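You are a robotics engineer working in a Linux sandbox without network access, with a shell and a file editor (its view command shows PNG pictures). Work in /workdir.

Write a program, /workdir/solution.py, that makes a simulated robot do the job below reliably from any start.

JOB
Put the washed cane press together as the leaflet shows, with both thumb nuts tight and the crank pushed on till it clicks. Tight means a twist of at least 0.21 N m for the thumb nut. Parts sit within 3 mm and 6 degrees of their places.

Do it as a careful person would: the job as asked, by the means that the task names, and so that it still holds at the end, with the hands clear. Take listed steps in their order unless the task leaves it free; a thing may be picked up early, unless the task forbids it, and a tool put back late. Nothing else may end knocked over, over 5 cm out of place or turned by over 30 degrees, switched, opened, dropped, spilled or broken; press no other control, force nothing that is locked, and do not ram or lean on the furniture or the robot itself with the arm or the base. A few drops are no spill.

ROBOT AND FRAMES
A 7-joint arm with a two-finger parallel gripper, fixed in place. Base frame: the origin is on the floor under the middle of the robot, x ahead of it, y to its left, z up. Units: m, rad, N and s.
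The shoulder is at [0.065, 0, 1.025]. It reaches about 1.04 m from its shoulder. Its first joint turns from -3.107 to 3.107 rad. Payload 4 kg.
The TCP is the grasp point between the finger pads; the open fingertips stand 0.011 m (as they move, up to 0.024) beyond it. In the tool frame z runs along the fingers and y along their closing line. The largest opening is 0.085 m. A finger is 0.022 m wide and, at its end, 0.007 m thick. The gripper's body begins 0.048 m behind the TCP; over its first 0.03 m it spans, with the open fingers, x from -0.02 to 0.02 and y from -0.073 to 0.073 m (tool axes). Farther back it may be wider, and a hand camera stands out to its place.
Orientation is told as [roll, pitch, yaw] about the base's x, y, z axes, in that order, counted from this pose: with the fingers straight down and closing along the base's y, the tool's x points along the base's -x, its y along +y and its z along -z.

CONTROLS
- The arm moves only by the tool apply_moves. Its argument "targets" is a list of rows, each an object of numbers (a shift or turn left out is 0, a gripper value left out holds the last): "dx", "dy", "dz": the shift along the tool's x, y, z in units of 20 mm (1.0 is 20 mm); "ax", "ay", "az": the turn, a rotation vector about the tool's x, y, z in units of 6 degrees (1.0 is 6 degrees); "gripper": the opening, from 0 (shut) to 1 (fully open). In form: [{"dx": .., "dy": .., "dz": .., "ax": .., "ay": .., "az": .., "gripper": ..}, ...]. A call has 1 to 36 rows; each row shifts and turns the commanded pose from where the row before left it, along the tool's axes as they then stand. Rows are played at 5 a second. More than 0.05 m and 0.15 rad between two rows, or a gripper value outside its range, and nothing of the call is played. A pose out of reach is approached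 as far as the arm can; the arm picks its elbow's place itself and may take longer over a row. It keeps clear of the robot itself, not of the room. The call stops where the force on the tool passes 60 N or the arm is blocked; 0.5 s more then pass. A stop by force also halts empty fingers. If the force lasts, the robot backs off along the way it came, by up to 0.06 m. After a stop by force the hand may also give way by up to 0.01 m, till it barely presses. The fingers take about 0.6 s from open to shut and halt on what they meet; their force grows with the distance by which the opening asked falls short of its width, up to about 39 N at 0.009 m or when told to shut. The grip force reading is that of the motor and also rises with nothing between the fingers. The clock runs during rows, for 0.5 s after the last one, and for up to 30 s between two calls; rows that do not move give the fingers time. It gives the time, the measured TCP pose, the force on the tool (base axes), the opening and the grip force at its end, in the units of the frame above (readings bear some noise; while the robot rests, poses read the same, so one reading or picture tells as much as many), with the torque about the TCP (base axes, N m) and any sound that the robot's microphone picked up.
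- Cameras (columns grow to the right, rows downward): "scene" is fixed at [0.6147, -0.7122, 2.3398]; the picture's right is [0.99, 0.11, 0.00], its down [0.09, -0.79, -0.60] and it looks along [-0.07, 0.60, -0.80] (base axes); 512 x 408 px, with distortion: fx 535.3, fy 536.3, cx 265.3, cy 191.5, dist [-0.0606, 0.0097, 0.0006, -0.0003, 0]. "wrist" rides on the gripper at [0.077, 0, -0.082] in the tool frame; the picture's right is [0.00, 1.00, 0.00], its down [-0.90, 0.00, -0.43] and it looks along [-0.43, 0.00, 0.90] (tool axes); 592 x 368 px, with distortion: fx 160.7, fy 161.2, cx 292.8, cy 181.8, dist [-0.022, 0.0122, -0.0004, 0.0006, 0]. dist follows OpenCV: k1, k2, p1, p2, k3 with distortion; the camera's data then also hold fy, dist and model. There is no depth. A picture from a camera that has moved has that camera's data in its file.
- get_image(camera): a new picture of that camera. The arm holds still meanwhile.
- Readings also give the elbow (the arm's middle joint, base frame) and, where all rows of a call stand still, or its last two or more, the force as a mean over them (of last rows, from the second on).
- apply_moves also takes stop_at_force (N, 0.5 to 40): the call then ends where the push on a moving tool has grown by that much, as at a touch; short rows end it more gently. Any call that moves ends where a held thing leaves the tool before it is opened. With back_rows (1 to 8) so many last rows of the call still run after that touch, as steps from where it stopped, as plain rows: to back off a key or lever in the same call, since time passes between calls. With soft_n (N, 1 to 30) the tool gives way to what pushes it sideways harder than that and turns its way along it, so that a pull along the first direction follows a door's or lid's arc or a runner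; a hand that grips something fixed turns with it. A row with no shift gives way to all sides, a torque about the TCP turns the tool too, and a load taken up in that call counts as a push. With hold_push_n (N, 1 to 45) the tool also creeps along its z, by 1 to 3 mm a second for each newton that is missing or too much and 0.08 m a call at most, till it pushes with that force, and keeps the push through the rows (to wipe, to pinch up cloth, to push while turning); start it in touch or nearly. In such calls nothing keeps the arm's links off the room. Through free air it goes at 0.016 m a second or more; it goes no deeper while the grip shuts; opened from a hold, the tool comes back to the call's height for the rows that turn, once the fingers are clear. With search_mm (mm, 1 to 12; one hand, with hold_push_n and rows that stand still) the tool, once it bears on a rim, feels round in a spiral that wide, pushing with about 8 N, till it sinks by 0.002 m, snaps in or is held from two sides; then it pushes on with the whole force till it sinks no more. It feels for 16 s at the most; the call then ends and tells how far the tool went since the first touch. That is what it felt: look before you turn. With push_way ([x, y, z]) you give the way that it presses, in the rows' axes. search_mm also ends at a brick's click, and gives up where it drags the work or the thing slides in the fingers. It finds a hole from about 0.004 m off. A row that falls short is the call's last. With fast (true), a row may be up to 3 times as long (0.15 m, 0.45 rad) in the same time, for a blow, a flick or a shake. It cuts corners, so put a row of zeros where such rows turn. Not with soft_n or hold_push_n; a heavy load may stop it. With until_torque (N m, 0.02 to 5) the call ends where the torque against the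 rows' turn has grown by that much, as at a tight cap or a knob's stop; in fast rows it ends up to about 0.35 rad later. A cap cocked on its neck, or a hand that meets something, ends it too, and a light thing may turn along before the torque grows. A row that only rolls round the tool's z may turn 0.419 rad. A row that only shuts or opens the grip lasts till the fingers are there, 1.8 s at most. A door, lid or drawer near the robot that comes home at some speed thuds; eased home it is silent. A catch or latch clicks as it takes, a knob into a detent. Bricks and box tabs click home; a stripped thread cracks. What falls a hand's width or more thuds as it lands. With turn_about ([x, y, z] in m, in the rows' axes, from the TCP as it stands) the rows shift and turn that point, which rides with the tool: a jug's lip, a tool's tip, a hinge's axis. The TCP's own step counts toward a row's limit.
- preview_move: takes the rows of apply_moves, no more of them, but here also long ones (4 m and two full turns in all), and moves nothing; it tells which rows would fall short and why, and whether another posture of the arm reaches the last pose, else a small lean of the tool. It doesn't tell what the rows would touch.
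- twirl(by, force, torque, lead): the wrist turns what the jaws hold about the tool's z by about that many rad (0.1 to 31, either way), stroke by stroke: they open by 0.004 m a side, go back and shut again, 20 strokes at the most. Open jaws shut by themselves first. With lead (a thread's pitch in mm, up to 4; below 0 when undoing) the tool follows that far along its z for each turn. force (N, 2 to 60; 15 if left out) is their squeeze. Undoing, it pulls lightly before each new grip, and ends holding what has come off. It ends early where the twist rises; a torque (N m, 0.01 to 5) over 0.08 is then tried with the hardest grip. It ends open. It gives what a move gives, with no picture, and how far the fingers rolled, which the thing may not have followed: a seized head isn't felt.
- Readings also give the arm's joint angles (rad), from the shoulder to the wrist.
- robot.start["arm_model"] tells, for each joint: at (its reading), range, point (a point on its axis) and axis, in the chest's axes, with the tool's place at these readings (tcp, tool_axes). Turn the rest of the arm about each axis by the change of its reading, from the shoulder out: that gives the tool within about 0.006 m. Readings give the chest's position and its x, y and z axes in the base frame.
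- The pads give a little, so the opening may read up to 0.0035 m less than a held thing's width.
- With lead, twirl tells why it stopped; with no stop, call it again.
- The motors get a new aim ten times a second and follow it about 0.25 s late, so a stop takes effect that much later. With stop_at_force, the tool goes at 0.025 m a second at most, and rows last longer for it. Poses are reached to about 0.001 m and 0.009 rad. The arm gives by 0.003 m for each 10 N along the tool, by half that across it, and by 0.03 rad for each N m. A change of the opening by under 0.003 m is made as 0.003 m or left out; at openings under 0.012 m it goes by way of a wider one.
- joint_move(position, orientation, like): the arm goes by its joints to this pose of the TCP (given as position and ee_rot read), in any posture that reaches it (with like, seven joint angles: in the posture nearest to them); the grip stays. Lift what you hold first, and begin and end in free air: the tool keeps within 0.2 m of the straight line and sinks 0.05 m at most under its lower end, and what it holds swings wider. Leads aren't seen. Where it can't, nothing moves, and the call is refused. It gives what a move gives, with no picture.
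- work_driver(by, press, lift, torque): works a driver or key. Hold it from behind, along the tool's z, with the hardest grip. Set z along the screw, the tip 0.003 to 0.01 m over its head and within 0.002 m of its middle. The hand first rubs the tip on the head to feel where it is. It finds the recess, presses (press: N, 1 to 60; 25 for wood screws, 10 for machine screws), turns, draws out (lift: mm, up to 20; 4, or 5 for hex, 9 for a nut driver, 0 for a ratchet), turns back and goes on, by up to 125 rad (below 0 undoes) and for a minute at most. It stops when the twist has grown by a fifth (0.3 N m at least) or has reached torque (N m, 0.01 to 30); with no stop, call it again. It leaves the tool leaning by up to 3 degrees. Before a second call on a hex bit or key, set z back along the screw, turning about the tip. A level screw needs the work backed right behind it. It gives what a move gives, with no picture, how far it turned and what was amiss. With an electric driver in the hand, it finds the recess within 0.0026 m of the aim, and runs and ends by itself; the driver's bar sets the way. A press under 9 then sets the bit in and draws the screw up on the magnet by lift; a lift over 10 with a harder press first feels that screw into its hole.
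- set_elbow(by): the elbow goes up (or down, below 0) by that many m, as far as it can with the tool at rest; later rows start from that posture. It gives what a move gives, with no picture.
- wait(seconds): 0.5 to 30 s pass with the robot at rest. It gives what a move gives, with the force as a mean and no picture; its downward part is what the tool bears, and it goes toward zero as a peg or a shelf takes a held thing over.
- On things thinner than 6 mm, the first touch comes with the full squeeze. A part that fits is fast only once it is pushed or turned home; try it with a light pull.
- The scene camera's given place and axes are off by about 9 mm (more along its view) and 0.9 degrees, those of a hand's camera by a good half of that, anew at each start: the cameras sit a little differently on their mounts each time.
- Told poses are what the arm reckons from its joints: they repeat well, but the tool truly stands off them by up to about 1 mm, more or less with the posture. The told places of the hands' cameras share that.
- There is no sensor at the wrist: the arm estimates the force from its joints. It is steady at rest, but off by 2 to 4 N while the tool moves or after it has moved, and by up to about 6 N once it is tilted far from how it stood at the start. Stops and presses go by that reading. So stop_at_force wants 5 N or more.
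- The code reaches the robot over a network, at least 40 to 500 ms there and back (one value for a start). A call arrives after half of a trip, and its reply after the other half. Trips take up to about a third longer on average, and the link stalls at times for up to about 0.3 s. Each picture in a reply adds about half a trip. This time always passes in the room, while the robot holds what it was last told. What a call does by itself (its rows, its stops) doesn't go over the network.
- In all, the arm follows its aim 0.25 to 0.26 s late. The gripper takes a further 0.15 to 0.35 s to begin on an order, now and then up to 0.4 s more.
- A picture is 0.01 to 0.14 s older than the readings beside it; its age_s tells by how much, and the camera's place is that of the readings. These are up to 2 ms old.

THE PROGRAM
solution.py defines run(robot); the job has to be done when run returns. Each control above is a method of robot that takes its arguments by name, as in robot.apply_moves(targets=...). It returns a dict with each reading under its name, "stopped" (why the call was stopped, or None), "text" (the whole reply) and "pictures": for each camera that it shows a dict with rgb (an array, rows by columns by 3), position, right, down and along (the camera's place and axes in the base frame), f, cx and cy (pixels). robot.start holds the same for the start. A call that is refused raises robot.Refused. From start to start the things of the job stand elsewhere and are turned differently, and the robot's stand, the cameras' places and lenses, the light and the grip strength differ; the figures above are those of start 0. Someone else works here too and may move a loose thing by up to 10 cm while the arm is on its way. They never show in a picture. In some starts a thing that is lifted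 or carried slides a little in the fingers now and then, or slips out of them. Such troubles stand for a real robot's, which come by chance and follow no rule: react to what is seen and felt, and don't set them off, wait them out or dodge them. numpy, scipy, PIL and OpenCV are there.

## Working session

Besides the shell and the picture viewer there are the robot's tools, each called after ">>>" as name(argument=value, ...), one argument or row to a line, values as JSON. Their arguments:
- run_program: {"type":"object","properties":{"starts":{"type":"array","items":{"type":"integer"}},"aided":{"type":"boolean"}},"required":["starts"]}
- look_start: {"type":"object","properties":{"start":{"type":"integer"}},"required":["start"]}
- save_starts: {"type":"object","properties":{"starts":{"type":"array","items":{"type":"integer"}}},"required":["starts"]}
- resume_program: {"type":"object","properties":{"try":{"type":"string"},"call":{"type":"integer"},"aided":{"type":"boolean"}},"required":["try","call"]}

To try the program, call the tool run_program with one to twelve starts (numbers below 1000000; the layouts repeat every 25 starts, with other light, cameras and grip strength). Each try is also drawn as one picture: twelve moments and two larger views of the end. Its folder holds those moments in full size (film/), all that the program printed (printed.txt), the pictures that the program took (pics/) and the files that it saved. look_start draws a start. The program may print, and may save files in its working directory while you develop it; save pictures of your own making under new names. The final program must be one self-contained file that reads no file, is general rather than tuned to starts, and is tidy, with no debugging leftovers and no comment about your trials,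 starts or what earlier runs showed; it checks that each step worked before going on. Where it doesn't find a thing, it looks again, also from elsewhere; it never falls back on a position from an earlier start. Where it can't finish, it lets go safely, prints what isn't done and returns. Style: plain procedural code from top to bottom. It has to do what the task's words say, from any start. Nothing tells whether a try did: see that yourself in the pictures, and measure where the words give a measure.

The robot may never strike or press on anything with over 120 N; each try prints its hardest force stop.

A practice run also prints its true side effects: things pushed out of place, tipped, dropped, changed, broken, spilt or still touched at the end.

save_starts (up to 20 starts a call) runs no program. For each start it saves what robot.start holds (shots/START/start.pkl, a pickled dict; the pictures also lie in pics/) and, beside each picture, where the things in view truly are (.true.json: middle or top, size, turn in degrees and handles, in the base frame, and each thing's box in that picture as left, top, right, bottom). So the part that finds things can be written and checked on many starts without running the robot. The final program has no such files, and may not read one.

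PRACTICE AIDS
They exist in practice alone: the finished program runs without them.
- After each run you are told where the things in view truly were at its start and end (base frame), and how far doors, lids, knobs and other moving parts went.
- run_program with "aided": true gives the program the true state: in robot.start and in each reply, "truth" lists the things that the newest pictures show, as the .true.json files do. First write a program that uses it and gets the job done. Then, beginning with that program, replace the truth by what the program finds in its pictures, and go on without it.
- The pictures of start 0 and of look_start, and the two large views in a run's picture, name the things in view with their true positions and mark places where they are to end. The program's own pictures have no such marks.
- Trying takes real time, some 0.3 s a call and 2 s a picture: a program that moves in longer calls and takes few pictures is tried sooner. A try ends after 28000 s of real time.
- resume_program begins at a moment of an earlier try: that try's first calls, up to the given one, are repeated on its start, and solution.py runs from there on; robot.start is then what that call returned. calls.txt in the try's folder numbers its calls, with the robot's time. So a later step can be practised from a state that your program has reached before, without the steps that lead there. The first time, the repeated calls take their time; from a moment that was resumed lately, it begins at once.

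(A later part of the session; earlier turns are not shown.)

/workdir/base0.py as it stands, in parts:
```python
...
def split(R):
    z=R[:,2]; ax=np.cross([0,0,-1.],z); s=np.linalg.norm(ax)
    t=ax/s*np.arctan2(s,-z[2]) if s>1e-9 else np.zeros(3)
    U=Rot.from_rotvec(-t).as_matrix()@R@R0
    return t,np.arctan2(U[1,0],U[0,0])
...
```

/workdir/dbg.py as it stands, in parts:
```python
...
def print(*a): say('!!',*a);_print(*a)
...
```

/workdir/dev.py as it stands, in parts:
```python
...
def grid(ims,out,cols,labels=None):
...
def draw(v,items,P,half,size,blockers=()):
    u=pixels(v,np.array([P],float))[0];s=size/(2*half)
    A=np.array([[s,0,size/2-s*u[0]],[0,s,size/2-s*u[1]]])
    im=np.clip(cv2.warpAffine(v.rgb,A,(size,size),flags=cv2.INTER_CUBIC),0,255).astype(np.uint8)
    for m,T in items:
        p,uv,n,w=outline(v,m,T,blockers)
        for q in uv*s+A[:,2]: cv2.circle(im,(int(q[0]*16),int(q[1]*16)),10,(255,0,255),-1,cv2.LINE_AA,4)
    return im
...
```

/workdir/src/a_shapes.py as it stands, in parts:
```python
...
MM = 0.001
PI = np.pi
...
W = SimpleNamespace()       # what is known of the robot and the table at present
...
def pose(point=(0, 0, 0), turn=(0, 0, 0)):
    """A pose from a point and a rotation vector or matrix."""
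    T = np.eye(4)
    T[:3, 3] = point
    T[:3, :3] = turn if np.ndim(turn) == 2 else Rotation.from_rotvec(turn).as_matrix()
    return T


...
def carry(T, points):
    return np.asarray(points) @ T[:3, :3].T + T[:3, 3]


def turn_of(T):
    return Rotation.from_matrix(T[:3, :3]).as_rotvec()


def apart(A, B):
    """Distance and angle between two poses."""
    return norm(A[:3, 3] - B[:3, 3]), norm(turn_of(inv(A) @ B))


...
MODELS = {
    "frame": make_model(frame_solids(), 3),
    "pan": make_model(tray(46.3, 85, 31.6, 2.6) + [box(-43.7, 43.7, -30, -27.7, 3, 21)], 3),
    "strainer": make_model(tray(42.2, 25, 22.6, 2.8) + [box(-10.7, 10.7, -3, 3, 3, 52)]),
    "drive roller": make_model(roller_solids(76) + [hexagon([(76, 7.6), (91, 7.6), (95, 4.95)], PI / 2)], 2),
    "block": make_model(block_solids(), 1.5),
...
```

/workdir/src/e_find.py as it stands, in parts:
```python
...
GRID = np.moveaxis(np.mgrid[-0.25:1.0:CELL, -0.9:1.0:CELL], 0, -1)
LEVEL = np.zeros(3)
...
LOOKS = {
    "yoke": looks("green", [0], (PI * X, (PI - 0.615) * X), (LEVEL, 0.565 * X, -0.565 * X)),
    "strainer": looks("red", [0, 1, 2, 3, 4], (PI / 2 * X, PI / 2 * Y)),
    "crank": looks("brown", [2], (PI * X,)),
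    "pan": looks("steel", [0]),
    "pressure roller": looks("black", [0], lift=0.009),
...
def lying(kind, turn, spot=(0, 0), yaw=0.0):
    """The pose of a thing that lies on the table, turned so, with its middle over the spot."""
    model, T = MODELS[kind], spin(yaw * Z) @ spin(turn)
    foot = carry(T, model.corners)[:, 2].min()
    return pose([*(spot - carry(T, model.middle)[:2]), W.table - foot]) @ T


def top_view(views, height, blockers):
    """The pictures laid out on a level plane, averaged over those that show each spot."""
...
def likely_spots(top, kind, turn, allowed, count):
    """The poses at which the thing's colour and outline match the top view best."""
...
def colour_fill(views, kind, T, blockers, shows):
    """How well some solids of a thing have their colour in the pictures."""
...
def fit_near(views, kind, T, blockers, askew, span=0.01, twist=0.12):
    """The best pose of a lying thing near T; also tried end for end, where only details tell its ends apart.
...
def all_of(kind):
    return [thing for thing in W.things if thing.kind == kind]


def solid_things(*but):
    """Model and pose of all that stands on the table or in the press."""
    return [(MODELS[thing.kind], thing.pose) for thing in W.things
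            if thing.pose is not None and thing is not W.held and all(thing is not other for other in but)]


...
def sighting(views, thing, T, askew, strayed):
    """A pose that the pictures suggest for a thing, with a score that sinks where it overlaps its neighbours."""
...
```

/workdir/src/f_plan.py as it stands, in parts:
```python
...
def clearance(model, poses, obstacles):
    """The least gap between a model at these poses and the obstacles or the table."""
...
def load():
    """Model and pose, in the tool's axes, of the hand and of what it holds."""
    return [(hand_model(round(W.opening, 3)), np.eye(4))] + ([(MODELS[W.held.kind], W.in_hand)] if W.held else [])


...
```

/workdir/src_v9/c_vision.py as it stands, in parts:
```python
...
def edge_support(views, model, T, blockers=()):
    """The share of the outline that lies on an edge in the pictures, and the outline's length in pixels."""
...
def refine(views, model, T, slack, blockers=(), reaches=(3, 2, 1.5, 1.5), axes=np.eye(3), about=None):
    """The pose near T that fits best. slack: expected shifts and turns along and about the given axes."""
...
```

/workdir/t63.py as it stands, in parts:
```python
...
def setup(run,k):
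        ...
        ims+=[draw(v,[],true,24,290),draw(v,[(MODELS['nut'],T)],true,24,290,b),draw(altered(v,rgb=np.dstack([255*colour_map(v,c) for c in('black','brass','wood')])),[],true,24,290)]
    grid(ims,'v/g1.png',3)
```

>>> run_program(
  starts=[1,7,11,19,22,23],
  aided=true,
)

```text
start 1: the program ran to its end; ended at 2056 s after 1101 calls; force stops 0; side effects: mill nut1 on the floor; picture: runs/053_start1/film.png
truly, at the start (base frame, m): juice pan middle [0.281, 0.4, 0.756], turned 114.0 degrees; pulp strainer middle [0.408, 0.521, 0.766], turned -178.0 degrees; drive roller middle [0.599, 0.192, 0.773], turned 88.0 degrees; bearing block middle [0.569, 0.039, 0.758], turned -158.0 degrees; bearing block middle [0.48, 0.146, 0.758], turned -130.0 degrees; pressure roller middle [0.673, 0.25, 0.773], turned 39.0 degrees; top yoke middle [0.274, 0.692, 0.771], turned -72.0 degrees; thumb nut middle [0.159, 0.587, 0.749], turned -44.0 degrees; thumb nut middle [0.236, 0.558, 0.749], turned -118.0 degrees; press crank middle [0.727, 0.036, 0.753], turned 74.0 degrees
truly, at the end (base frame, m): juice pan middle [0.511, 0.367, 0.768], turned -45.0 degrees; pulp strainer middle [0.472, 0.328, 0.782], turned 135.0 degrees; drive roller middle [0.54, 0.38, 0.855], turned 45.0 degrees; bearing block middle [0.569, 0.35, 0.881], turned -45.0 degrees; pressure roller middle [0.529, 0.389, 0.908], turned -135.0 degrees; top yoke middle [0.53, 0.389, 0.945], turned 135.0 degrees; thumb nut middle [0.197, 0.52, 0.749], turned -19.0 degrees; press crank middle [0.619, 0.3, 0.814], turned -135.0 degrees; roller cradle middle [0.656, 0.172, 0.749], turned -25.0 degrees; leaflet middle [0.854, 0.389, 0.873], turned -58.0 degrees
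Setback: dropped on purpose
Setback: dropped on purpose
Setback: dropped on purpose
Setback: dropped on purpose
Setback: dropped on purpose
Setback: dropped on purpose
Setback: dropped on purpose
Setback: dropped on purpose
Setback: dropped on purpose
Setback: dropped on purpose
Setback: there is no free way across
Setback: there is no free way across
Setback: there is no free way across
Setback: there is no free way across
Setback: there is no free way across
Setback: there is no free way across
Setback: there is no free way across
Setback: there is no free way across
Setback: there is no free way across
Setback: there is no free way across
Setback: there is no free way across
Setback: there is no free way across
Setback: there is no free way across
Setback: there is no free way across
Setback: there is no free way across
Setback: there is no free way across
Setback: there is no free way across
Setback: there is no free way across
Setback: there is no free way across
Setback: there is no free way across
Setback: there is no free way across
Setback: there is no free way across
Setback: dropped on purpose
The press is put together.

start 7: the program ran to its end; ended at 979 s after 365 calls; force stops 0; side effects: none; picture: runs/053_start7/film.png
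truly, at the start (base frame, m): juice pan middle [0.378, 0.36, 0.756], turned -28.0 degrees; pulp strainer middle [0.618, 0.476, 0.766], turned 147.0 degrees; drive roller middle [0.676, 0.189, 0.773], turned 120.0 degrees; bearing block middle [0.534, 0.131, 0.758], turned -136.0 degrees; bearing block middle [0.566, 0.088, 0.758], turned 140.0 degrees; pressure roller middle [0.707, 0.279, 0.773], turned 71.0 degrees; top yoke middle [0.483, 0.668, 0.767], turned -42.0 degrees; thumb nut middle [0.245, 0.442, 0.749], turned -17.0 degrees; thumb nut middle [0.189, 0.397, 0.749], turned 15.0 degrees; press crank middle [0.663, -0.019, 0.753], turned 37.0 degrees
truly, at the end (base frame, m): juice pan middle [0.544, 0.332, 0.768], turned -45.0 degrees; pulp strainer middle [0.506, 0.292, 0.782], turned 135.0 degrees; drive roller middle [0.702, 0.236, 0.772], turned -121.0 degrees; bearing block middle [0.534, 0.131, 0.758], turned -136.0 degrees; bearing block middle [0.566, 0.088, 0.758], turned 140.0 degrees; pressure roller middle [0.706, 0.29, 0.773], turned 57.0 degrees; top yoke middle [0.481, 0.671, 0.766], turned -36.0 degrees; thumb nut middle [0.245, 0.442, 0.749], turned -17.0 degrees; thumb nut middle [0.189, 0.397, 0.749], turned 15.0 degrees; press crank middle [0.663, -0.019, 0.753], turned 37.0 degrees; yoke rest middle [0.329, 0.605, 0.752], turned -45.0 degrees
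Setback: dropped on purpose
Setback: dropped on purpose
Setback: dropped on purpose
Setback: the drive roller isn't to be seen
Setback: the drive roller isn't to be seen
Setback: the drive roller isn't to be seen
Not done: drive roller, block, block, pressure roller, yoke, nut, nut, crank

start 11: the program ran to its end; ended at 2742 s after 1245 calls; force stops 0; side effects: none; picture: runs/053_start11/film.png
truly, at the start (base frame, m): juice pan middle [0.305, 0.249, 0.756], turned -152.0 degrees; pulp strainer middle [0.418, 0.389, 0.766], turned 46.0 degrees; drive roller middle [0.569, 0.116, 0.773], turned 69.0 degrees; bearing block middle [0.153, 0.508, 0.758], turned 97.0 degrees; bearing block middle [0.368, 0.126, 0.758], turned -84.0 degrees; pressure roller middle [0.658, 0.148, 0.773], turned 20.0 degrees; top yoke middle [0.208, 0.672, 0.767], turned -74.0 degrees; thumb nut middle [0.352, 0.441, 0.749], turned 85.0 degrees; thumb nut middle [0.46, 0.555, 0.749], turned 102.0 degrees; press crank middle [0.788, -0.012, 0.753], turned 37.0 degrees
truly, at the end (base frame, m): juice pan middle [0.51, 0.297, 0.768], turned -45.0 degrees; pulp strainer middle [0.471, 0.257, 0.782], turned -45.0 degrees; drive roller middle [0.54, 0.309, 0.855], turned 45.0 degrees; bearing block middle [0.569, 0.28, 0.881], turned -45.0 degrees; pressure roller middle [0.529, 0.318, 0.908], turned 45.0 degrees; top yoke middle [0.53, 0.319, 0.945], turned -45.0 degrees; thumb nut middle [0.589, 0.299, 0.962], turned -8.0 degrees; thumb nut middle [0.472, 0.337, 0.962], turned 8.0 degrees; press crank middle [0.619, 0.229, 0.814], turned -135.0 degrees; roller cradle middle [0.601, 0.144, 0.749], turned -77.0 degrees; leaflet middle [0.895, 0.254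, 0.873], turned -44.0 degrees
Setback: dropped on purpose
Setback: dropped on purpose
Setback: dropped on purpose
Setback: the fingers did not close on the drive roller as meant
Setback: dropped on purpose
Setback: dropped on purpose
Setback: dropped on purpose
Setback: dropped on purpose
Setback: dropped on purpose
Setback: dropped on purpose
Setback: dropped on purpose
Setback: dropped on purpose
Setback: dropped on purpose
Setback: dropped on purpose
The press is put together.

start 19: the program ran to its end; ended at 2620 s after 1312 calls; force stops 0; side effects: mill rest was pushed out of place; picture: runs/053_start19/film.png
truly, at the start (base frame, m): juice pan middle [0.37, 0.344, 0.756], turned 161.0 degrees; pulp strainer middle [0.547, 0.495, 0.766], turned 80.0 degrees; drive roller middle [0.705, 0.114, 0.773], turned 138.0 degrees; bearing block middle [0.559, 0.08, 0.758], turned -96.0 degrees; bearing block middle [0.451, 0.093, 0.758], turned 51.0 degrees; pressure roller middle [0.707, 0.209, 0.773], turned 89.0 degrees; top yoke middle [0.369, 0.692, 0.767], turned 106.0 degrees; thumb nut middle [0.266, 0.414, 0.749], turned -70.0 degrees; thumb nut middle [0.134, 0.461, 0.749], turned 106.0 degrees; press crank middle [0.752, -0.097, 0.753], turned 67.0 degrees
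truly, at the end (base frame, m): juice pan middle [0.544, 0.262, 0.768], turned -46.0 degrees; pulp strainer middle [0.503, 0.224, 0.782], turned -45.0 degrees; drive roller middle [0.575, 0.274, 0.855], turned 45.0 degrees; bearing block middle [0.604, 0.244, 0.881], turned -45.0 degrees; pressure roller middle [0.565, 0.283, 0.908], turned 45.0 degrees; top yoke middle [0.565, 0.283, 0.945], turned 135.0 degrees; thumb nut middle [0.507, 0.302, 0.962], turned 143.0 degrees; thumb nut middle [0.624, 0.264, 0.962], turned -18.0 degrees; press crank middle [0.654, 0.194, 0.814], turned -136.0 degrees; roller cradle middle [0.671, 0.15, 0.749], turned -18.0 degrees; leaflet middle [0.934, 0.344, 0.873], turned -45.0 degrees
Setback: dropped on purpose
Setback: dropped on purpose
Setback: dropped on purpose
Setback: there is no grip on the drive roller as it lies
Setback: there is no grip on the drive roller as it lies
Setback: there is no grip on the pressure roller as it lies
Setback: the fingers met something over the drive roller
Setback: dropped on purpose
Setback: dropped on purpose
Setback: dropped on purpose
Setback: the fingers did not close on the block as meant
Setback: dropped on purpose
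Setback: dropped on purpose
Setback: dropped on purpose
Setback: dropped on purpose
Setback: dropped on purpose
Setback: dropped on purpose
Setback: dropped on purpose
Setback: dropped on purpose
The press is put together.

start 22: the program ran to its end; ended at 2878 s after 1380 calls; force stops 0; side effects: none; picture: runs/053_start22/film.png
truly, at the start (base frame, m): juice pan middle [0.342, 0.297, 0.756], turned -42.0 degrees; pulp strainer middle [0.485, 0.114, 0.766], turned 39.0 degrees; drive roller middle [0.749, 0.055, 0.773], turned 116.0 degrees; bearing block middle [0.351, 0.427, 0.758], turned 91.0 degrees; bearing block middle [0.577, -0.039, 0.758], turned -50.0 degrees; pressure roller middle [0.788, 0.142, 0.773], turned 67.0 degrees; top yoke middle [0.505, 0.531, 0.77], turned 119.0 degrees; thumb nut middle [0.359, 0.1, 0.749], turned 71.0 degrees; thumb nut middle [0.242, 0.383, 0.749], turned 95.0 degrees; press crank middle [0.853, -0.084, 0.753], turned 67.0 degrees
truly, at the end (base frame, m): juice pan middle [0.582, 0.226, 0.768], turned -45.0 degrees; pulp strainer middle [0.544, 0.187, 0.782], turned 135.0 degrees; drive roller middle [0.61, 0.238, 0.855], turned 45.0 degrees; bearing block middle [0.639, 0.209, 0.881], turned 135.0 degrees; pressure roller middle [0.601, 0.248, 0.908], turned -135.0 degrees; top yoke middle [0.601, 0.247, 0.945], turned -45.0 degrees; thumb nut middle [0.542, 0.266, 0.962], turned 143.0 degrees; thumb nut middle [0.66, 0.228, 0.962], turned 173.0 degrees; press crank middle [0.689, 0.159, 0.814], turned 49.0 degrees; roller cradle middle [0.829, 0.067, 0.749], turned -24.0 degrees; leaflet middle [1.001, 0.21, 0.873], turned -43.0 degrees
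Setback: dropped on purpose
Setback: dropped on purpose
Setback: dropped on purpose
Setback: dropped on purpose
Setback: dropped on purpose
Setback: dropped on purpose
Setback: dropped on purpose
Setback: dropped on purpose
Setback: dropped on purpose
Setback: dropped on purpose
Setback: dropped on purpose
Setback: dropped on purpose
Setback: dropped on purpose
Setback: the nut left the fingers
Setback: the nut left the fingers
Setback: dropped on purpose
Setback: the crank has slid too far in the fingers
The press is put together.

start 23: the program ran to its end; ended at 2844 s after 1453 calls; force stops 0; side effects: mill rest was pushed out of place; mill drive was dropped, not set down; mill idler was dropped, not set down; mill block1 was dropped, not set down; picture: runs/053_start23/film.png
truly, at the start (base frame, m): juice pan middle [0.327, 0.36, 0.756], turned 107.0 degrees; pulp strainer middle [0.515, 0.326, 0.766], turned 165.0 degrees; drive roller middle [0.479, -0.041, 0.773], turned 47.0 degrees; bearing block middle [0.394, 0.015, 0.758], turned -28.0 degrees; bearing block middle [0.662, 0.239, 0.758], turned 1.0 degrees; pressure roller middle [0.574, -0.045, 0.773], turned -2.0 degrees; top yoke middle [0.355, 0.609, 0.767], turned -25.0 degrees; thumb nut middle [0.269, 0.144, 0.749], turned -136.0 degrees; thumb nut middle [0.494, 0.405, 0.749], turned -160.0 degrees; press crank middle [0.312, -0.081, 0.753], turned -14.0 degrees; roller cradle middle [0.528, -0.036, 0.749], turned -101.0 degrees
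truly, at the end (base frame, m): juice pan middle [0.47, 0.201, 0.768], turned -91.0 degrees; pulp strainer middle [0.413, 0.203, 0.782], turned 89.0 degrees; drive roller middle [0.5, 0.187, 0.855], turned 180.0 degrees; bearing block middle [0.5, 0.256, 0.881], turned 90.0 degrees; bearing block middle [0.5, 0.146, 0.881], turned 90.0 degrees; pressure roller middle [0.5, 0.2, 0.908], turned 0.0 degrees; top yoke middle [0.5, 0.199, 0.945], turned -90.0 degrees; thumb nut middle [0.472, 0.255, 0.962], turned -172.0 degrees; thumb nut middle [0.528, 0.145, 0.962], turned 97.0 degrees; press crank middle [0.501, 0.075, 0.814], turned 0.0 degrees; leaflet middle [0.742, -0.055, 0.873], turned -91.0 degrees; roller cradle middle [0.549, -0.251, 0.749], turned -154.0 degrees
Setback: dropped on purpose
Setback: dropped on purpose
Setback: dropped on purpose
Setback: dropped on purpose
Setback: dropped on purpose
Setback: dropped on purpose
Setback: there is no free way across
Setback: dropped on purpose
Setback: dropped on purpose
Setback: dropped on purpose
Setback: dropped on purpose
Setback: dropped on purpose
Setback: dropped on purpose
Setback: dropped on purpose
Setback: the nut isn't to be seen
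Setback: dropped on purpose
The press is put together.
```

```bash
cd /workdir; for s in 1 7; do echo "## $s"; grep -E "^(==|!!|  found|  search|  moved)" runs/053_start$s/log.txt | grep -v "== drop\|on purpose" | cut -c1-150 | uniq | tail -n +1 | awk 'NR<=200' | tail -48; done
```

```text
## 1
!! DROP block row 4 at [174. -56.  99.] -> [([275.0, -220.0, 18.0], 0), ([111.0, -65.0, 11.0], 90)]
!! lost at [190.  -2.  98.]
  found at [([111.0, -65.0, 11.0], 90)]
  search [78, 79, 80] True [('block', 0.73)]
== block 511 t 1029.1
!! DROP block row 9 at [ 235. -121.   84.] -> [([311.0, -184.0, 11.0], 90)]
!! lost at [224. -91.  91.]
  found at [([311.0, -184.0, 11.0], 90)]
  search [103, 104, 105] True [('block', 0.71)]
  found at [([311.0, -184.0, 11.0], 90)]
  search [106, 107, 108] True [('block', 0.73)]
!! DROP block row 5 at [ 298. -186.   76.] -> [([332.0, -215.0, 11.0], 90), ([55.0, 1.0, 141.0], 0)]
!! lost at [ 293. -188.   77.]
  found at [([333.0, -215.0, 11.0], 90)]
  search [112, 113, 114] True [('block', 0.71)]
== pressure roller 673 t 1296.0
!! DROP pressure roller row 2 at [191.  -0.  89.] -> [([173.0, -31.0, 30.0], 81)]
!! lost at [191.   0. 143.]
  found at [([174.0, -32.0, 29.0], 8)]
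  search [131, 132, 133] True [('pressu*', 0.62)]
== yoke 737 t 1407.5
== nut 777 t 1462.9
!! DROP nut row 5 at [-275.  -49.   74.] -> []
!! lost at [-212.  -12.   74.]
  found at [([-241.0, -47.0, 9.0], 180)]
  search [151, 152, 153] True [('nut', 0.51)]
!! DROP nut row 10 at [-219.  -99.  148.] -> []
!! lost at [-213.  -88.  103.]
  found at [None]
  search [163, 164, 165] True [('nut', 0.3)]
  found at [([-670.0, 123.0, 9.0], 0)]
  search [166, 167, 168, 169, 170, 171, 172] False [('nut', 0.39)]
!! Setback: there is no free way across
!! STEP FAILED nut
== nut 933 t 1747.8
!! Setback: there is no free way across
!! STEP FAILED nut
== crank 969 t 1800.6
!! DROP crank row 10 at [228.  36. 131.] -> [([289.0, -39.0, 17.0], 91)]
!! lost at [179.  36. 132.]
  found at [None]
  search [191, 192, 193] True [('crank', 0.3)]
  found at [([288.0, -39.0, 17.0], 176)]
  search [194, 195, 196, 197, 198, 199, 200] False [('crank*', 0.73)]
  found at [([288.0, -39.0, 18.0], 176)]
  search [201, 202, 203] True [('crank*', 0.75)]
!! The press is put together.
== end 1101 t 2055.9
## 7
  search [1, 2, 3, 4, 5, 6, 7, 8, 9, 10] False [('yoke', 0.59), ('strain', 0.58), ('crank', 0.62), ('pan', 0.45), ('pressu', 0.5), ('drive ', 0.46), (
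== pan 33 t 80.2
!! DROP pan row 14 at [-198.   83.   97.] -> [([-199.0, 51.0, 17.0], 0)]
!! lost at [-194.   83.  180.]
  found at [([-200.0, 51.0, 20.0], 1)]
  search [14, 15, 16] True [('pan*', 0.52)]
  moved[17] yoke err[2.3, -2.3, -0.9] tilt 29
  found at [([-285.0, 165.0, 25.0], 30)]
  search [18, 19, 20] True [('yoke*', 0.61)]
== strainer 126 t 331.4
!! DROP strainer row 15 at [-185.  -99.   91.] -> [([-189.0, -101.0, 27.0], 0)]
!! lost at [-187. -159.   90.]
  found at [([-189.0, -102.0, 26.0], 0)]
  search [31, 32, 33] True [('strain', 0.56)]
== drive roller 199 t 474.1
!! DROP drive roller row 5 at [203.   1. 116.] -> [([181.0, 13.0, 33.0], 90)]
!! lost at [204.   0. 196.]
  found at [None]
  search [44, 45, 46] True [('drive ', 0.3)]
  found at [([614.0, -9.0, 33.0], 0)]
  search [47, 48, 49, 50, 51, 52, 53] False [('drive ', 0.3)]
  found at [None]
  search [54, 55, 56] True [('drive ', 0.3)]
!! Setback: the drive roller isn't to be seen
  found at [None]
  search [57, 58, 59] True [('drive ', 0.3)]
  found at [None]
  search [60, 61, 62, 63, 64, 65, 66] False [('drive ', 0.3)]
  found at [None]
  search [67, 68, 69, 70, 71, 72, 73] False [('drive ', 0.3)]
!! Setback: the drive roller isn't to be seen
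  found at [None]
  search [74, 75, 76] True [('drive ', 0.3)]
  found at [None]
  search [77, 78, 79, 80, 81, 82, 83] False [('drive ', 0.3)]
  found at [None]
  search [84, 85, 86, 87, 88, 89, 90] False [('drive ', 0.3)]
!! Setback: the drive roller isn't to be seen
!! STEP FAILED drive roller
!! Not done: drive roller, block, block, pressure roller, yoke, nut, nut, crank
== end 365 t 978.3
```

```bash
cd /workdir && cat > t84.py <<'E'
from t63 import *
V=setup('053_start7',44);views=V(44,45,46)
t=all_of('drive roller')[0];m=MODELS[t.kind];t.pose=None
true=np.array([.702,.236,.772]);b=solid_things()
top=top_view(views,W.table+.03,b)
region=(norm(GRID-true[:2],axis=2)<.18).astype(np.float32)
print([((carry(T,m.middle)-true)*1e3).round()[:2].tolist() for T in likely_spots(top,t.kind,LEVEL,region,10)])
fits=[]
for lift,askew in((0,False),(.009,False),(.01,True)):
    T=fit_near(views,t.kind,pose(lift*Z)@lying(t.kind,LEVEL,true[:2],np.radians(-121)),b,askew);fits.append(T)
    print(lift,((carry(T,m.middle)-true)*1e3).round(1),edge_support(views,m,T,b),colour_fill(views,t.kind,T,b,LOOKS[t.kind]),clearance(m,[T],b),sighting(views,t,T,askew,True).score)
ims=[draw(v,[],true,60,400) for v in views]+[draw(v,[(m,fits[1]),(MODELS['pressure roller'],all_of('pressure roller')[0].pose)],true,60,400) for v in views]
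grid(ims,'v/g1.png',3)
E
python t84.py
```

```text
[[0.0, 8.0], [160.0, 68.0], [20.0, 128.0], [128.0, 100.0], [108.0, 140.0], [-108.0, -92.0], [-12.0, 140.0], [172.0, 36.0], [-36.0, 172.0], [72.0, 128.0]]
0 [-10.4 -14.2  -9.1] (np.float64(0.3005590109778061), np.float64(595.4833551269877)) 0.3799041405511208 -0.023139437872454947 -0.1
0.009 [10.2 11.8 -0.7] (np.float64(0.23515353813690032), np.float64(728.6012790302914)) 0.96 -0.023548284391018057 -0.1
0.01 [ -7.5 -11.1   3.6] (np.float64(0.26294828867568243), np.float64(690.008306108863)) 0.41367334710099757 -0.020775141833808457 -0.1
```

View /workdir/v/g1.png

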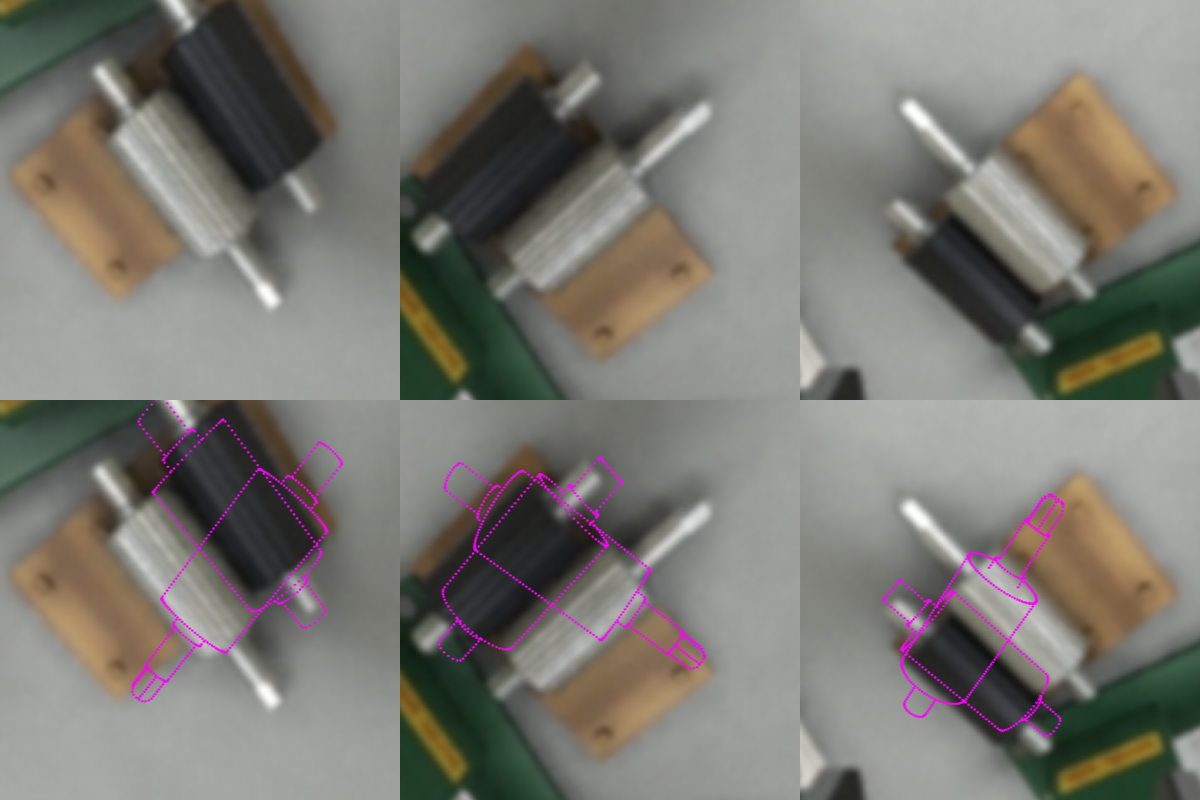

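```bash
cd /workdir && sed -i 's/np.radians(-121)/np.radians(-31)/' t84.py && cat >> t84.py <<'E'
for T0 in likely_spots(top,t.kind,LEVEL,region,1):
  print(np.degrees(turn_of(T0)))
  for lift,askew in((0,False),(.009,False),(.01,True)):
    T=fit_near(views,t.kind,pose(lift*Z)@T0,b,askew)
    print(lift,((carry(T,m.middle)-true)*1e3).round(1),np.degrees(turn_of(T)).round(),edge_support(views,m,T,b),sighting(views,t,T,askew,True).score)
E
python t84.py
```

```text
[[0.0, 8.0], [160.0, 68.0], [20.0, 128.0], [128.0, 100.0], [108.0, 140.0], [-108.0, -92.0], [-12.0, 140.0], [172.0, 36.0], [-36.0, 172.0], [72.0, 128.0]]
0 [-0.6  4.4 -5.1] (np.float64(0.4419307873000397), np.float64(733.5538299636962)) 0.9833333333333333 -0.012293285331663005 -0.1
0.009 [ 0.1  4.6 -0.7] (np.float64(0.46499786776923574), np.float64(744.0911181040453)) 0.984375 -0.013812471843461361 -0.1
0.01 [ 0.   4.8 -0.8] (np.float64(0.4708518672085976), np.float64(745.0182958306062)) 0.9841269841269841 -0.013587121088634007 -0.1
[  0.           0.         -24.16651198]
0 [-0.5  4.4 -5.1] [  0.   0. -31.] (np.float64(0.4459400467300453), np.float64(734.1729727171648)) -0.1
0.009 [ 0.1  4.7 -0.8] [  0.   0. -32.] (np.float64(0.46151152432607473), np.float64(743.9577905006742)) -0.1
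0.01 [ 0.   4.8 -0.7] [  3.  -0. -32.] (np.float64(0.47112501720188654), np.float64(744.1275152192326)) -0.1
```

```bash
cd /workdir && cat > t85.py <<'E'
import pickle,sys,numpy as np
for run in sys.argv[1:]:
    L=pickle.load(open(f'runs/{run}/log.pkl','rb'));last={}
    print('##',run)
    for k,l in enumerate(L):
        for t in l['truth'] or []:
            if t['name'] in('yoke rest','roller cradle'):
                c=np.r_[t['centre'][:2],t['yaw']];p=last.get(t['name'])
                if p is None or np.linalg.norm((c-p)[:2])>.004 or abs(c[2]-p[2])>4: print(k,'#',l['n'],t['name'],c.round(3));last[t['name']]=c
E
python t85.py 053_start19 053_start23; grep -E "^(==|!! (DROP|Set))" runs/053_start19/log.txt | grep -v "on purpose" | cut -c1-130 | head -40;  echo; grep -E "^(==|!! (DROP|Set))" runs/053_start23/log.txt | grep -v "on purpose" | cut -c1-130 | head -44
```

```text
## 053_start19
0 # 3 roller cradle [  0.699   0.163 -10.   ]
2 # 9 yoke rest [  0.329   0.534 -45.   ]
40 # 207 roller cradle [ 0.706  0.161 -5.   ]
145 # 709 roller cradle [ 0.693  0.157 -5.   ]
154 # 750 roller cradle [  0.674   0.151 -17.   ]
162 # 798 yoke rest [  0.221   0.45  -65.   ]
## 053_start23
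0 # 4 roller cradle [ 5.28e-01 -3.60e-02 -1.01e+02]
0 # 4 yoke rest [  0.51    0.545 -90.   ]
143 # 752 roller cradle [   0.549   -0.251 -154.   ]
163 # 848 yoke rest [  0.566   0.591 -84.   ]
== pan 33 t 79.3
!! DROP pan row 10 at [-265.  -73.   81.] -> [([-262.0, -73.0, 27.0], 8)]
== drop 54 t 140.8
== strainer 113 t 280.6
!! DROP strainer row 13 at [-184.  -94.   91.] -> [([-186.0, -88.0, 26.0], 0)]
== drop 133 t 310.4
== drive roller 180 t 409.6
!! DROP drive roller row 5 at [202.   4.  89.] -> [([196.0, 21.0, 32.0], 90)]
== drop 202 t 438.3
!! Setback: there is no grip on the drive roller as it lies
!! Setback: there is no grip on the drive roller as it lies
!! Setback: there is no grip on the pressure roller as it lies
!! Setback: the fingers met something over the drive roller
== block 365 t 890.9
!! DROP block row 4 at [ 121. -188.   84.] -> [([139.0, -149.0, 18.0], 0), ([101.0, -160.0, 11.0], 90)]
== drop 387 t 917.4
!! DROP block row 6 at [  86. -173.   76.] -> [([139.0, -149.0, 18.0], 0), ([168.0, -226.0, 11.0], 90)]
== drop 424 t 982.2
== block 516 t 1139.5
!! DROP block row 15 at [184. -12. 233.] -> [([315.0, 55.0, 11.0], 90), ([56.0, 0.0, 141.0], 180)]
== drop 535 t 1166.4
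!! Setback: the fingers did not close on the block as meant
!! DROP block row 10 at [313.   8.  81.] -> [([278.0, 5.0, 18.0], 0), ([56.0, 0.0, 141.0], 180)]
== drop 618 t 1326.1
== pressure roller 669 t 1429.1
!! DROP pressure roller row 9 at [190.   0. 142.] -> [([184.0, -19.0, 32.0], 90)]
== drop 704 t 1492.8
== yoke 771 t 1619.1
!! DROP yoke row 8 at [-329.   88.   99.] -> [([-319.0, 85.0, 26.0], 29)]
== drop 792 t 1649.6
== nut 845 t 1760.2
!! DROP nut row 12 at [-190.   -0.   74.] -> [([-306.0, -121.0, 9.0], 0), ([-195.0, -2.0, 9.0], 0)]
== drop 902 t 1855.5
!! DROP nut row 8 at [-190.    1.  132.] -> [([-306.0, -121.0, 9.0], 0), ([-188.0, 3.0, 9.0], 0)]
== drop 939 t 1926.6
== nut 983 t 2010.8
!! DROP nut row 2 at [-256.  -70.   74.] -> [([-266.0, -125.0, 9.0], 180), ([55.0, 28.0, 222.0], 0)]
== drop 1003 t 2034.4
!! DROP nut row 11 at [-217.  -56.  125.] -> []
== drop 1092 t 2207.6

== pan 34 t 83.3
!! DROP pan row 7 at [-152.  -88.  164.] -> [([-184.0, -111.0, 16.0], 0)]
== drop 78 t 214.6
== strainer 152 t 380.7
!! DROP strainer row 14 at [  -3. -160.   92.] -> [([-77.0, -171.0, 31.0], 89)]
== drop 180 t 418.9
== drive roller 258 t 568.3
!! DROP drive roller row 9 at [140.  -0. 267.] -> [([153.0, -2.0, 29.0], 84)]
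== drop 276 t 594.2
== block 319 t 689.5
!! DROP block row 13 at [-174.  133.   84.] -> [([185.0, -105.0, 18.0], 0), ([-136.0, 145.0, 11.0], 90)]
== drop 341 t 726.9
!! DROP block row 4 at [-154.   87.   85.] -> [([185.0, -105.0, 18.0], 0), ([-193.0, 128.0, 11.0], 90)]
== drop 413 t 849.7
== block 532 t 1037.1
!! DROP block row 13 at [190.  -1.  84.] -> [([108.0, -89.0, 14.0], 90), ([55.0, 0.0, 141.0], 180)]
== drop 553 t 1067.3
!! Setback: there is no free way across
!! DROP block row 10 at [  62. -112.  231.] -> [([169.0, -6.0, 19.0], 113), ([55.0, 0.0, 141.0], 180)]
== drop 604 t 1212.8
== pressure roller 707 t 1424.4
!! DROP pressure roller row 15 at [ 42.  -0. 267.] -> [([198.0, 28.0, 24.0], 90)]
== drop 729 t 1454.6
== yoke 820 t 1665.0
!! DROP yoke row 15 at [-269.  -52.   92.] -> [([-307.0, -40.0, 26.0], 29)]
== drop 842 t 1698.6
== nut 895 t 1800.6
!! DROP nut row 7 at [-190.   -0.  190.] -> [([57.0, -231.0, 9.0], 0), ([-190.0, 1.0, 9.0], 0)]
== drop 938 t 1867.0
!! DROP nut row 8 at [-190.   -0.  218.] -> [([57.0, -231.0, 9.0], 0), ([-215.0, -51.0, 9.0], 180)]
== drop 973 t 1933.4
== nut 1097 t 2139.4
!! DROP nut row 13 at [-188.  -54.   74.] -> [([-191.0, -29.0, 9.0], 0), ([55.0, 28.0, 222.0], 0)]
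== drop 1118 t 2170.1
!! DROP nut row 14 at [-115.  -16.  262.] -> [([-472.0, -190.0, 9.0], 180)]
== drop 1156 t 2241.8
!! Setback: the nut isn't to be seen
== crank 1335 t 2624.9
!! DROP crank row 5 at [247. -32.  78.] -> [([243.0, -76.0, 13.0], 90)]
== drop 1364 t 2671.5
== end 1453 t 2843.6
```

```bash
cd /workdir && for f in runs/0[3-5]*/log.txt; do if ! grep -q "DROP\|on purpose" $f; then m=$(grep -E "^  moved" $f | awk '{print $2, ($3=="rest"||$3=="roller")?$3:""}' | tr '\n' ','); s=$(grep -c "left the fingers" $f); [ -n "$m" ] && echo "$f slips=$s $m"; fi; done | cut -c6-150
```

```text
034_start126/log.txt slips=0 yoke rest,
034_start128/log.txt slips=3 pressure roller,
035_start129/log.txt slips=0 block ,nut ,
038_start137/log.txt slips=0 yoke rest,
038_start142/log.txt slips=1 yoke rest,
038_start148/log.txt slips=0 nut ,nut ,nut ,nut ,nut ,nut ,nut ,nut ,nut ,nut ,nut ,nut ,nut ,nut ,nut ,nut ,nut ,nut ,nut ,nut ,nut ,nut ,nut ,n
040_start165/log.txt slips=2 yoke rest,
051_start204/log.txt slips=0 yoke rest,
```

```bash
cd /workdir && cat > t86.py <<'E'
from dev import *
# how far the rest and the cradle were thought to have moved, first state against last
for d in sorted(glob.glob('runs/0[3-5]*/')):
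    fs=sorted(glob.glob(d+'state_*.pkl'),key=lambda f:int(f.split('_')[-1][:-4]))
    if len(fs)<2: continue
    try: txt=open(d+'log.txt').read()
    except: continue
    if 'on purpose' in txt: continue
    A,B=(pickle.load(open(f,'rb'))['things'] for f in(fs[0],fs[-1]))
    for a,b in zip(A,B):
        if a.kind in('yoke rest','cradle') and a.pose is not None:
            if b.pose is None: print(d,a.kind,'lost');continue
            x,y=apart(a.pose,b.pose);y=min(y,PI-y)
            if x>.004 or y>.08: print(d,a.kind,round(x*1e3),round(np.degrees(y)),'slips',[l.split()[3] for l in txt.split('\n') if 'left the fingers' in l])
E
python t86.py
```

```text
runs/034_start126/ yoke rest 10 88 slips []
runs/038_start137/ yoke rest 14 90 slips []
runs/038_start142/ yoke rest 14 89 slips ['block']
runs/040_start165/ yoke rest 26 5 slips ['pan', 'yoke']
```

```bash
cd /workdir && grep -B7 -A8 "no free way" runs/053_start23/log.txt | cut -c1-160; grep -A14 "== drop 1156" runs/053_start23/log.txt | cut -c1-150;  sed -n '/== drop 202/,/== block 365/p' runs/053_start19/log.txt | grep -v "held\|bring" | cut -c1-170
```

```text
  search [106, 107, 108] True [('block', 0.34)]
  found at [([108.0, -88.0, 14.0], 90)]
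  search [109, 110, 111] True [('block', 0.39)]
  plan block ([0.0, 0.0, 27.0], 'w 23/37', [1.0, 0.0, 0.0], 'lean 42/48', True, '[-55.0, -0.0, 123.0][0.0, 0.0, 180.0]')
  close_in[112..113] True err[0.0, 0.3, 0.1] tilt 90
  held[114] #601 0.68 moved [-0.0, -0.0, -0.0] [0.1, -0.2, 0.1] open 22.9 err[0.3, -0.9, 0.4] tilt 90
!! lost at [190.  -0. 144.]
!! Setback: there is no free way across
  #602 apply_moves {}  [-1.2, 1.1, 1.8] {'heard': 'thud'}
!! DROP block row 10 at [  62. -112.  231.] -> [([169.0, -6.0, 19.0], 113), ([55.0, 0.0, 141.0], 180)]
== drop 604 t 1212.8
!! lost at [  43. -117.  218.]
!! Setback: dropped on purpose
  found at [([169.0, -7.0, 20.0], 67)]
  search [115, 116, 117] True [('block*', 0.56)]
  found at [([169.0, -6.0, 20.0], 110)]
== drop 1156 t 2241.8
!! lost at [-71. -26. 263.]
!! Setback: dropped on purpose
  seated[218] False 0.0 none
  seated[218] False 0.0 none
  seated[218] False 0.0 none
  found at [([68.0, 58.0, 19.0], 179)]
  search [219, 220, 221] True [('nut*', 0.35)]
  found at [None]
  search [222, 223, 224] True [('nut*', 0.3)]
!! Setback: the nut isn't to be seen
  seated[227] False 0.0 none
  seated[227] False 0.0 none
  seated[227] False 0.0 none
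  found at [None]
== drop 202 t 438.3
!! lost at [202.   1. 132.]
!! Setback: dropped on purpose
  found at [([172.0, 8.0, 25.0], 0)]
  search [40, 41, 42] True [('drive *', 0.39)]
  plan drive roller None
!! Setback: there is no grip on the drive roller as it lies
  found at [([193.0, 26.0, 33.0], 0), None, ([185.0, 13.0, 9.0], 0)]
  search [43, 44, 45] True [('drive ', 0.44), ('pressu', 0.3), ('cradle*', 0.37)]
  found at [([150.0, 48.0, 35.0], 2)]
  search [46, 47, 48, 49, 50, 51, 52] False [('pressu*', 0.49)]
  plan drive roller None
!! Setback: there is no grip on the drive roller as it lies
  plan pressure roller ([-0.0, 0.0, 20.0], 'w 30/38', [-0.0, 1.0, 0.0], 'lean 10/12', False, '[259.6, -169.4, 24.1][0.0, -0.0, 44.8]')
  close_in[53..53] False err[0.0, -1.1, 0.6] tilt 90
  plan pressure roller None
!! Setback: there is no grip on the pressure roller as it lies
  found at [([192.0, 26.0, 34.0], 0), None, ([185.0, 13.0, 8.0], 1)]
  search [54, 55, 56] True [('drive ', 0.42), ('pressu*', 0.3), ('cradle*', 0.37)]
  found at [None]
  search [57, 58, 59, 60, 61, 62, 63] False [('pressu*', 0.3)]
  found at [None]
  search [64, 65, 66, 67, 68, 69, 70] False [('pressu*', 0.3)]
  plan drive roller ([0.0, 0.0, 0.0], 'w 48/62', [0.0, 1.0, 0.0], 'lean 0/0', True, '[0.0, -0.0, 115.0][-0.0, -0.0, -0.0]')
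  close_in[71..71] False err[0.5, -0.2, -1.4] tilt 90
  plan drive roller ([0.0, 0.0, 0.0], 'w 48/62', [0.0, 1.0, 0.0], 'lean 0/0', True, '[0.0, -0.0, 115.0][-0.0, -0.0, -0.0]')
  close_in[72..73] True err[0.4, -0.3, -3.0] tilt 90
  #319 apply_moves {'stop_at_force': 10} stopped in row 5: the force on the tool changed by as much as was aske [0.7, -1.8, 4.9] {}
!! Setback: the fingers met something over the drive roller
  found at [([196.0, 20.0, 32.0], 41), ([185.0, 13.0, 8.0], 0)]
  search [74, 75, 76] True [('drive *', 0.5), ('cradle*', 0.37)]
  plan drive roller ([0.0, 0.0, 0.0], 'w 48/62', [0.0, 0.9, -0.3], 'lean 21/0', True, '[0.0, -0.0, 115.0][20.1, 0.0, -0.0]')
  close_in[77..78] True err[-0.5, 0.7, 0.6] tilt 90
  #359 apply_moves {'stop_at_force': 6} stopped in row 9: the force on the tool changed by as much as was aske [0.9, 0.5, -1.8] {}
  put [0.5, 0.6, 0.0][0.1, -0.1, 0.0]
  seated[83] True 0.68 [0.5, 0.3, -0.1][0.1, -0.1, 0.0] err[-0.5, -0.2, -0.0] tilt 90
== block 365 t 890.9
```

```bash
cd /workdir && cat > t87.py <<'E'
from t63 import *
ims=[]
for run,ks in(('053_start7',(44,45,46)),('053_start19',(43,44,45))):
    V=setup(run,ks[0]);views=V(*ks);L=pickle.load(open(f'runs/{run}/log.pkl','rb'))
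    tr={t['name']:t for k in ks for t in L[k]['truth']}
    items=[]
    for kind in('pressure roller','drive roller'):
        t=all_of(kind)[0];m=MODELS[kind];c=np.array(tr[kind]['centre']);T=lying(kind,LEVEL,c[:2],np.radians(tr[kind]['yaw']+90));T=pose(c-carry(T,m.middle))@T;t.pose=T;items.append((m,T))
    for kind in('pressure roller','drive roller'):
        t=all_of(kind)[0];m=MODELS[kind];b=solid_things(t);true=t.pose
        print(run,kind,'at truth %.2f'%edge_support(views,m,true,b)[0])
        for bl in(b,[x for x in b if 'roller' not in [k for k in MODELS if MODELS[k] is x[0]][0]]):
            T=fit_near(views,kind,true,bl,False)
            print('   ',(carry(inv(true),carry(T,m.middle))-m.middle).round(4)*1e3,'%.2f'%edge_support(views,m,T,bl)[0])
        print('   ',[round(edge_support(views,m,refine(views,m,true@pose(d*MM*Y),[.001,.0003,.001,0,0,.02],b,axes=true[:3,:3]),b)[0],2) for d in range(-8,9)])
    ims+=[draw(v,items,c,50,400,items) for v in views]
grid(ims,'v/g1.png',3)
E
python t87.py
```

```text
053_start7 pressure roller at truth 0.29
    [ 1.9  1.3 -0.9] 0.47
    [ 1.9  1.6 -0.4] 0.46
    [np.float64(0.33), np.float64(0.33), np.float64(0.31), np.float64(0.31), np.float64(0.33), np.float64(0.32), np.float64(0.32), np.float64(0.34), np.float64(0.42), np.float64(0.46), np.float64(0.45), np.float64(0.41), np.float64(0.37), np.float64(0.28), np.float64(0.27), np.float64(0.27), np.float64(0.24)]
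053_start7 drive roller at truth 0.27
    [-2.4  3.6 -2.1] 0.45
    [-2.4  0.9 -1.4] 0.37
    [np.float64(0.32), np.float64(0.33), np.float64(0.33), np.float64(0.33), np.float64(0.34), np.float64(0.36), np.float64(0.36), np.float64(0.36), np.float64(0.35), np.float64(0.36), np.float64(0.37), np.float64(0.4), np.float64(0.42), np.float64(0.41), np.float64(0.33), np.float64(0.36), np.float64(0.35)]
053_start19 pressure roller at truth 0.34
    [-0.7 -0.9  0.7] 0.52
    [-0.6 -0.8  1.3] 0.51
    [np.float64(0.32), np.float64(0.34), np.float64(0.38), np.float64(0.4), np.float64(0.4), np.float64(0.39), np.float64(0.39), np.float64(0.39), np.float64(0.37), np.float64(0.37), np.float64(0.36), np.float64(0.35), np.float64(0.33), np.float64(0.32), np.float64(0.3), np.float64(0.31), np.float64(0.31)]
053_start19 drive roller at truth 0.39
    [ 0.3  3.4 -1.2] 0.50
    [ 0.3  3.4 -1.3] 0.45
    [np.float64(0.38), np.float64(0.43), np.float64(0.43), np.float64(0.39), np.float64(0.38), np.float64(0.39), np.float64(0.39), np.float64(0.4), np.float64(0.43), np.float64(0.43), np.float64(0.46), np.float64(0.49), np.float64(0.51), np.float64(0.52), np.float64(0.51), np.float64(0.48), np.float64(0.4)]
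```

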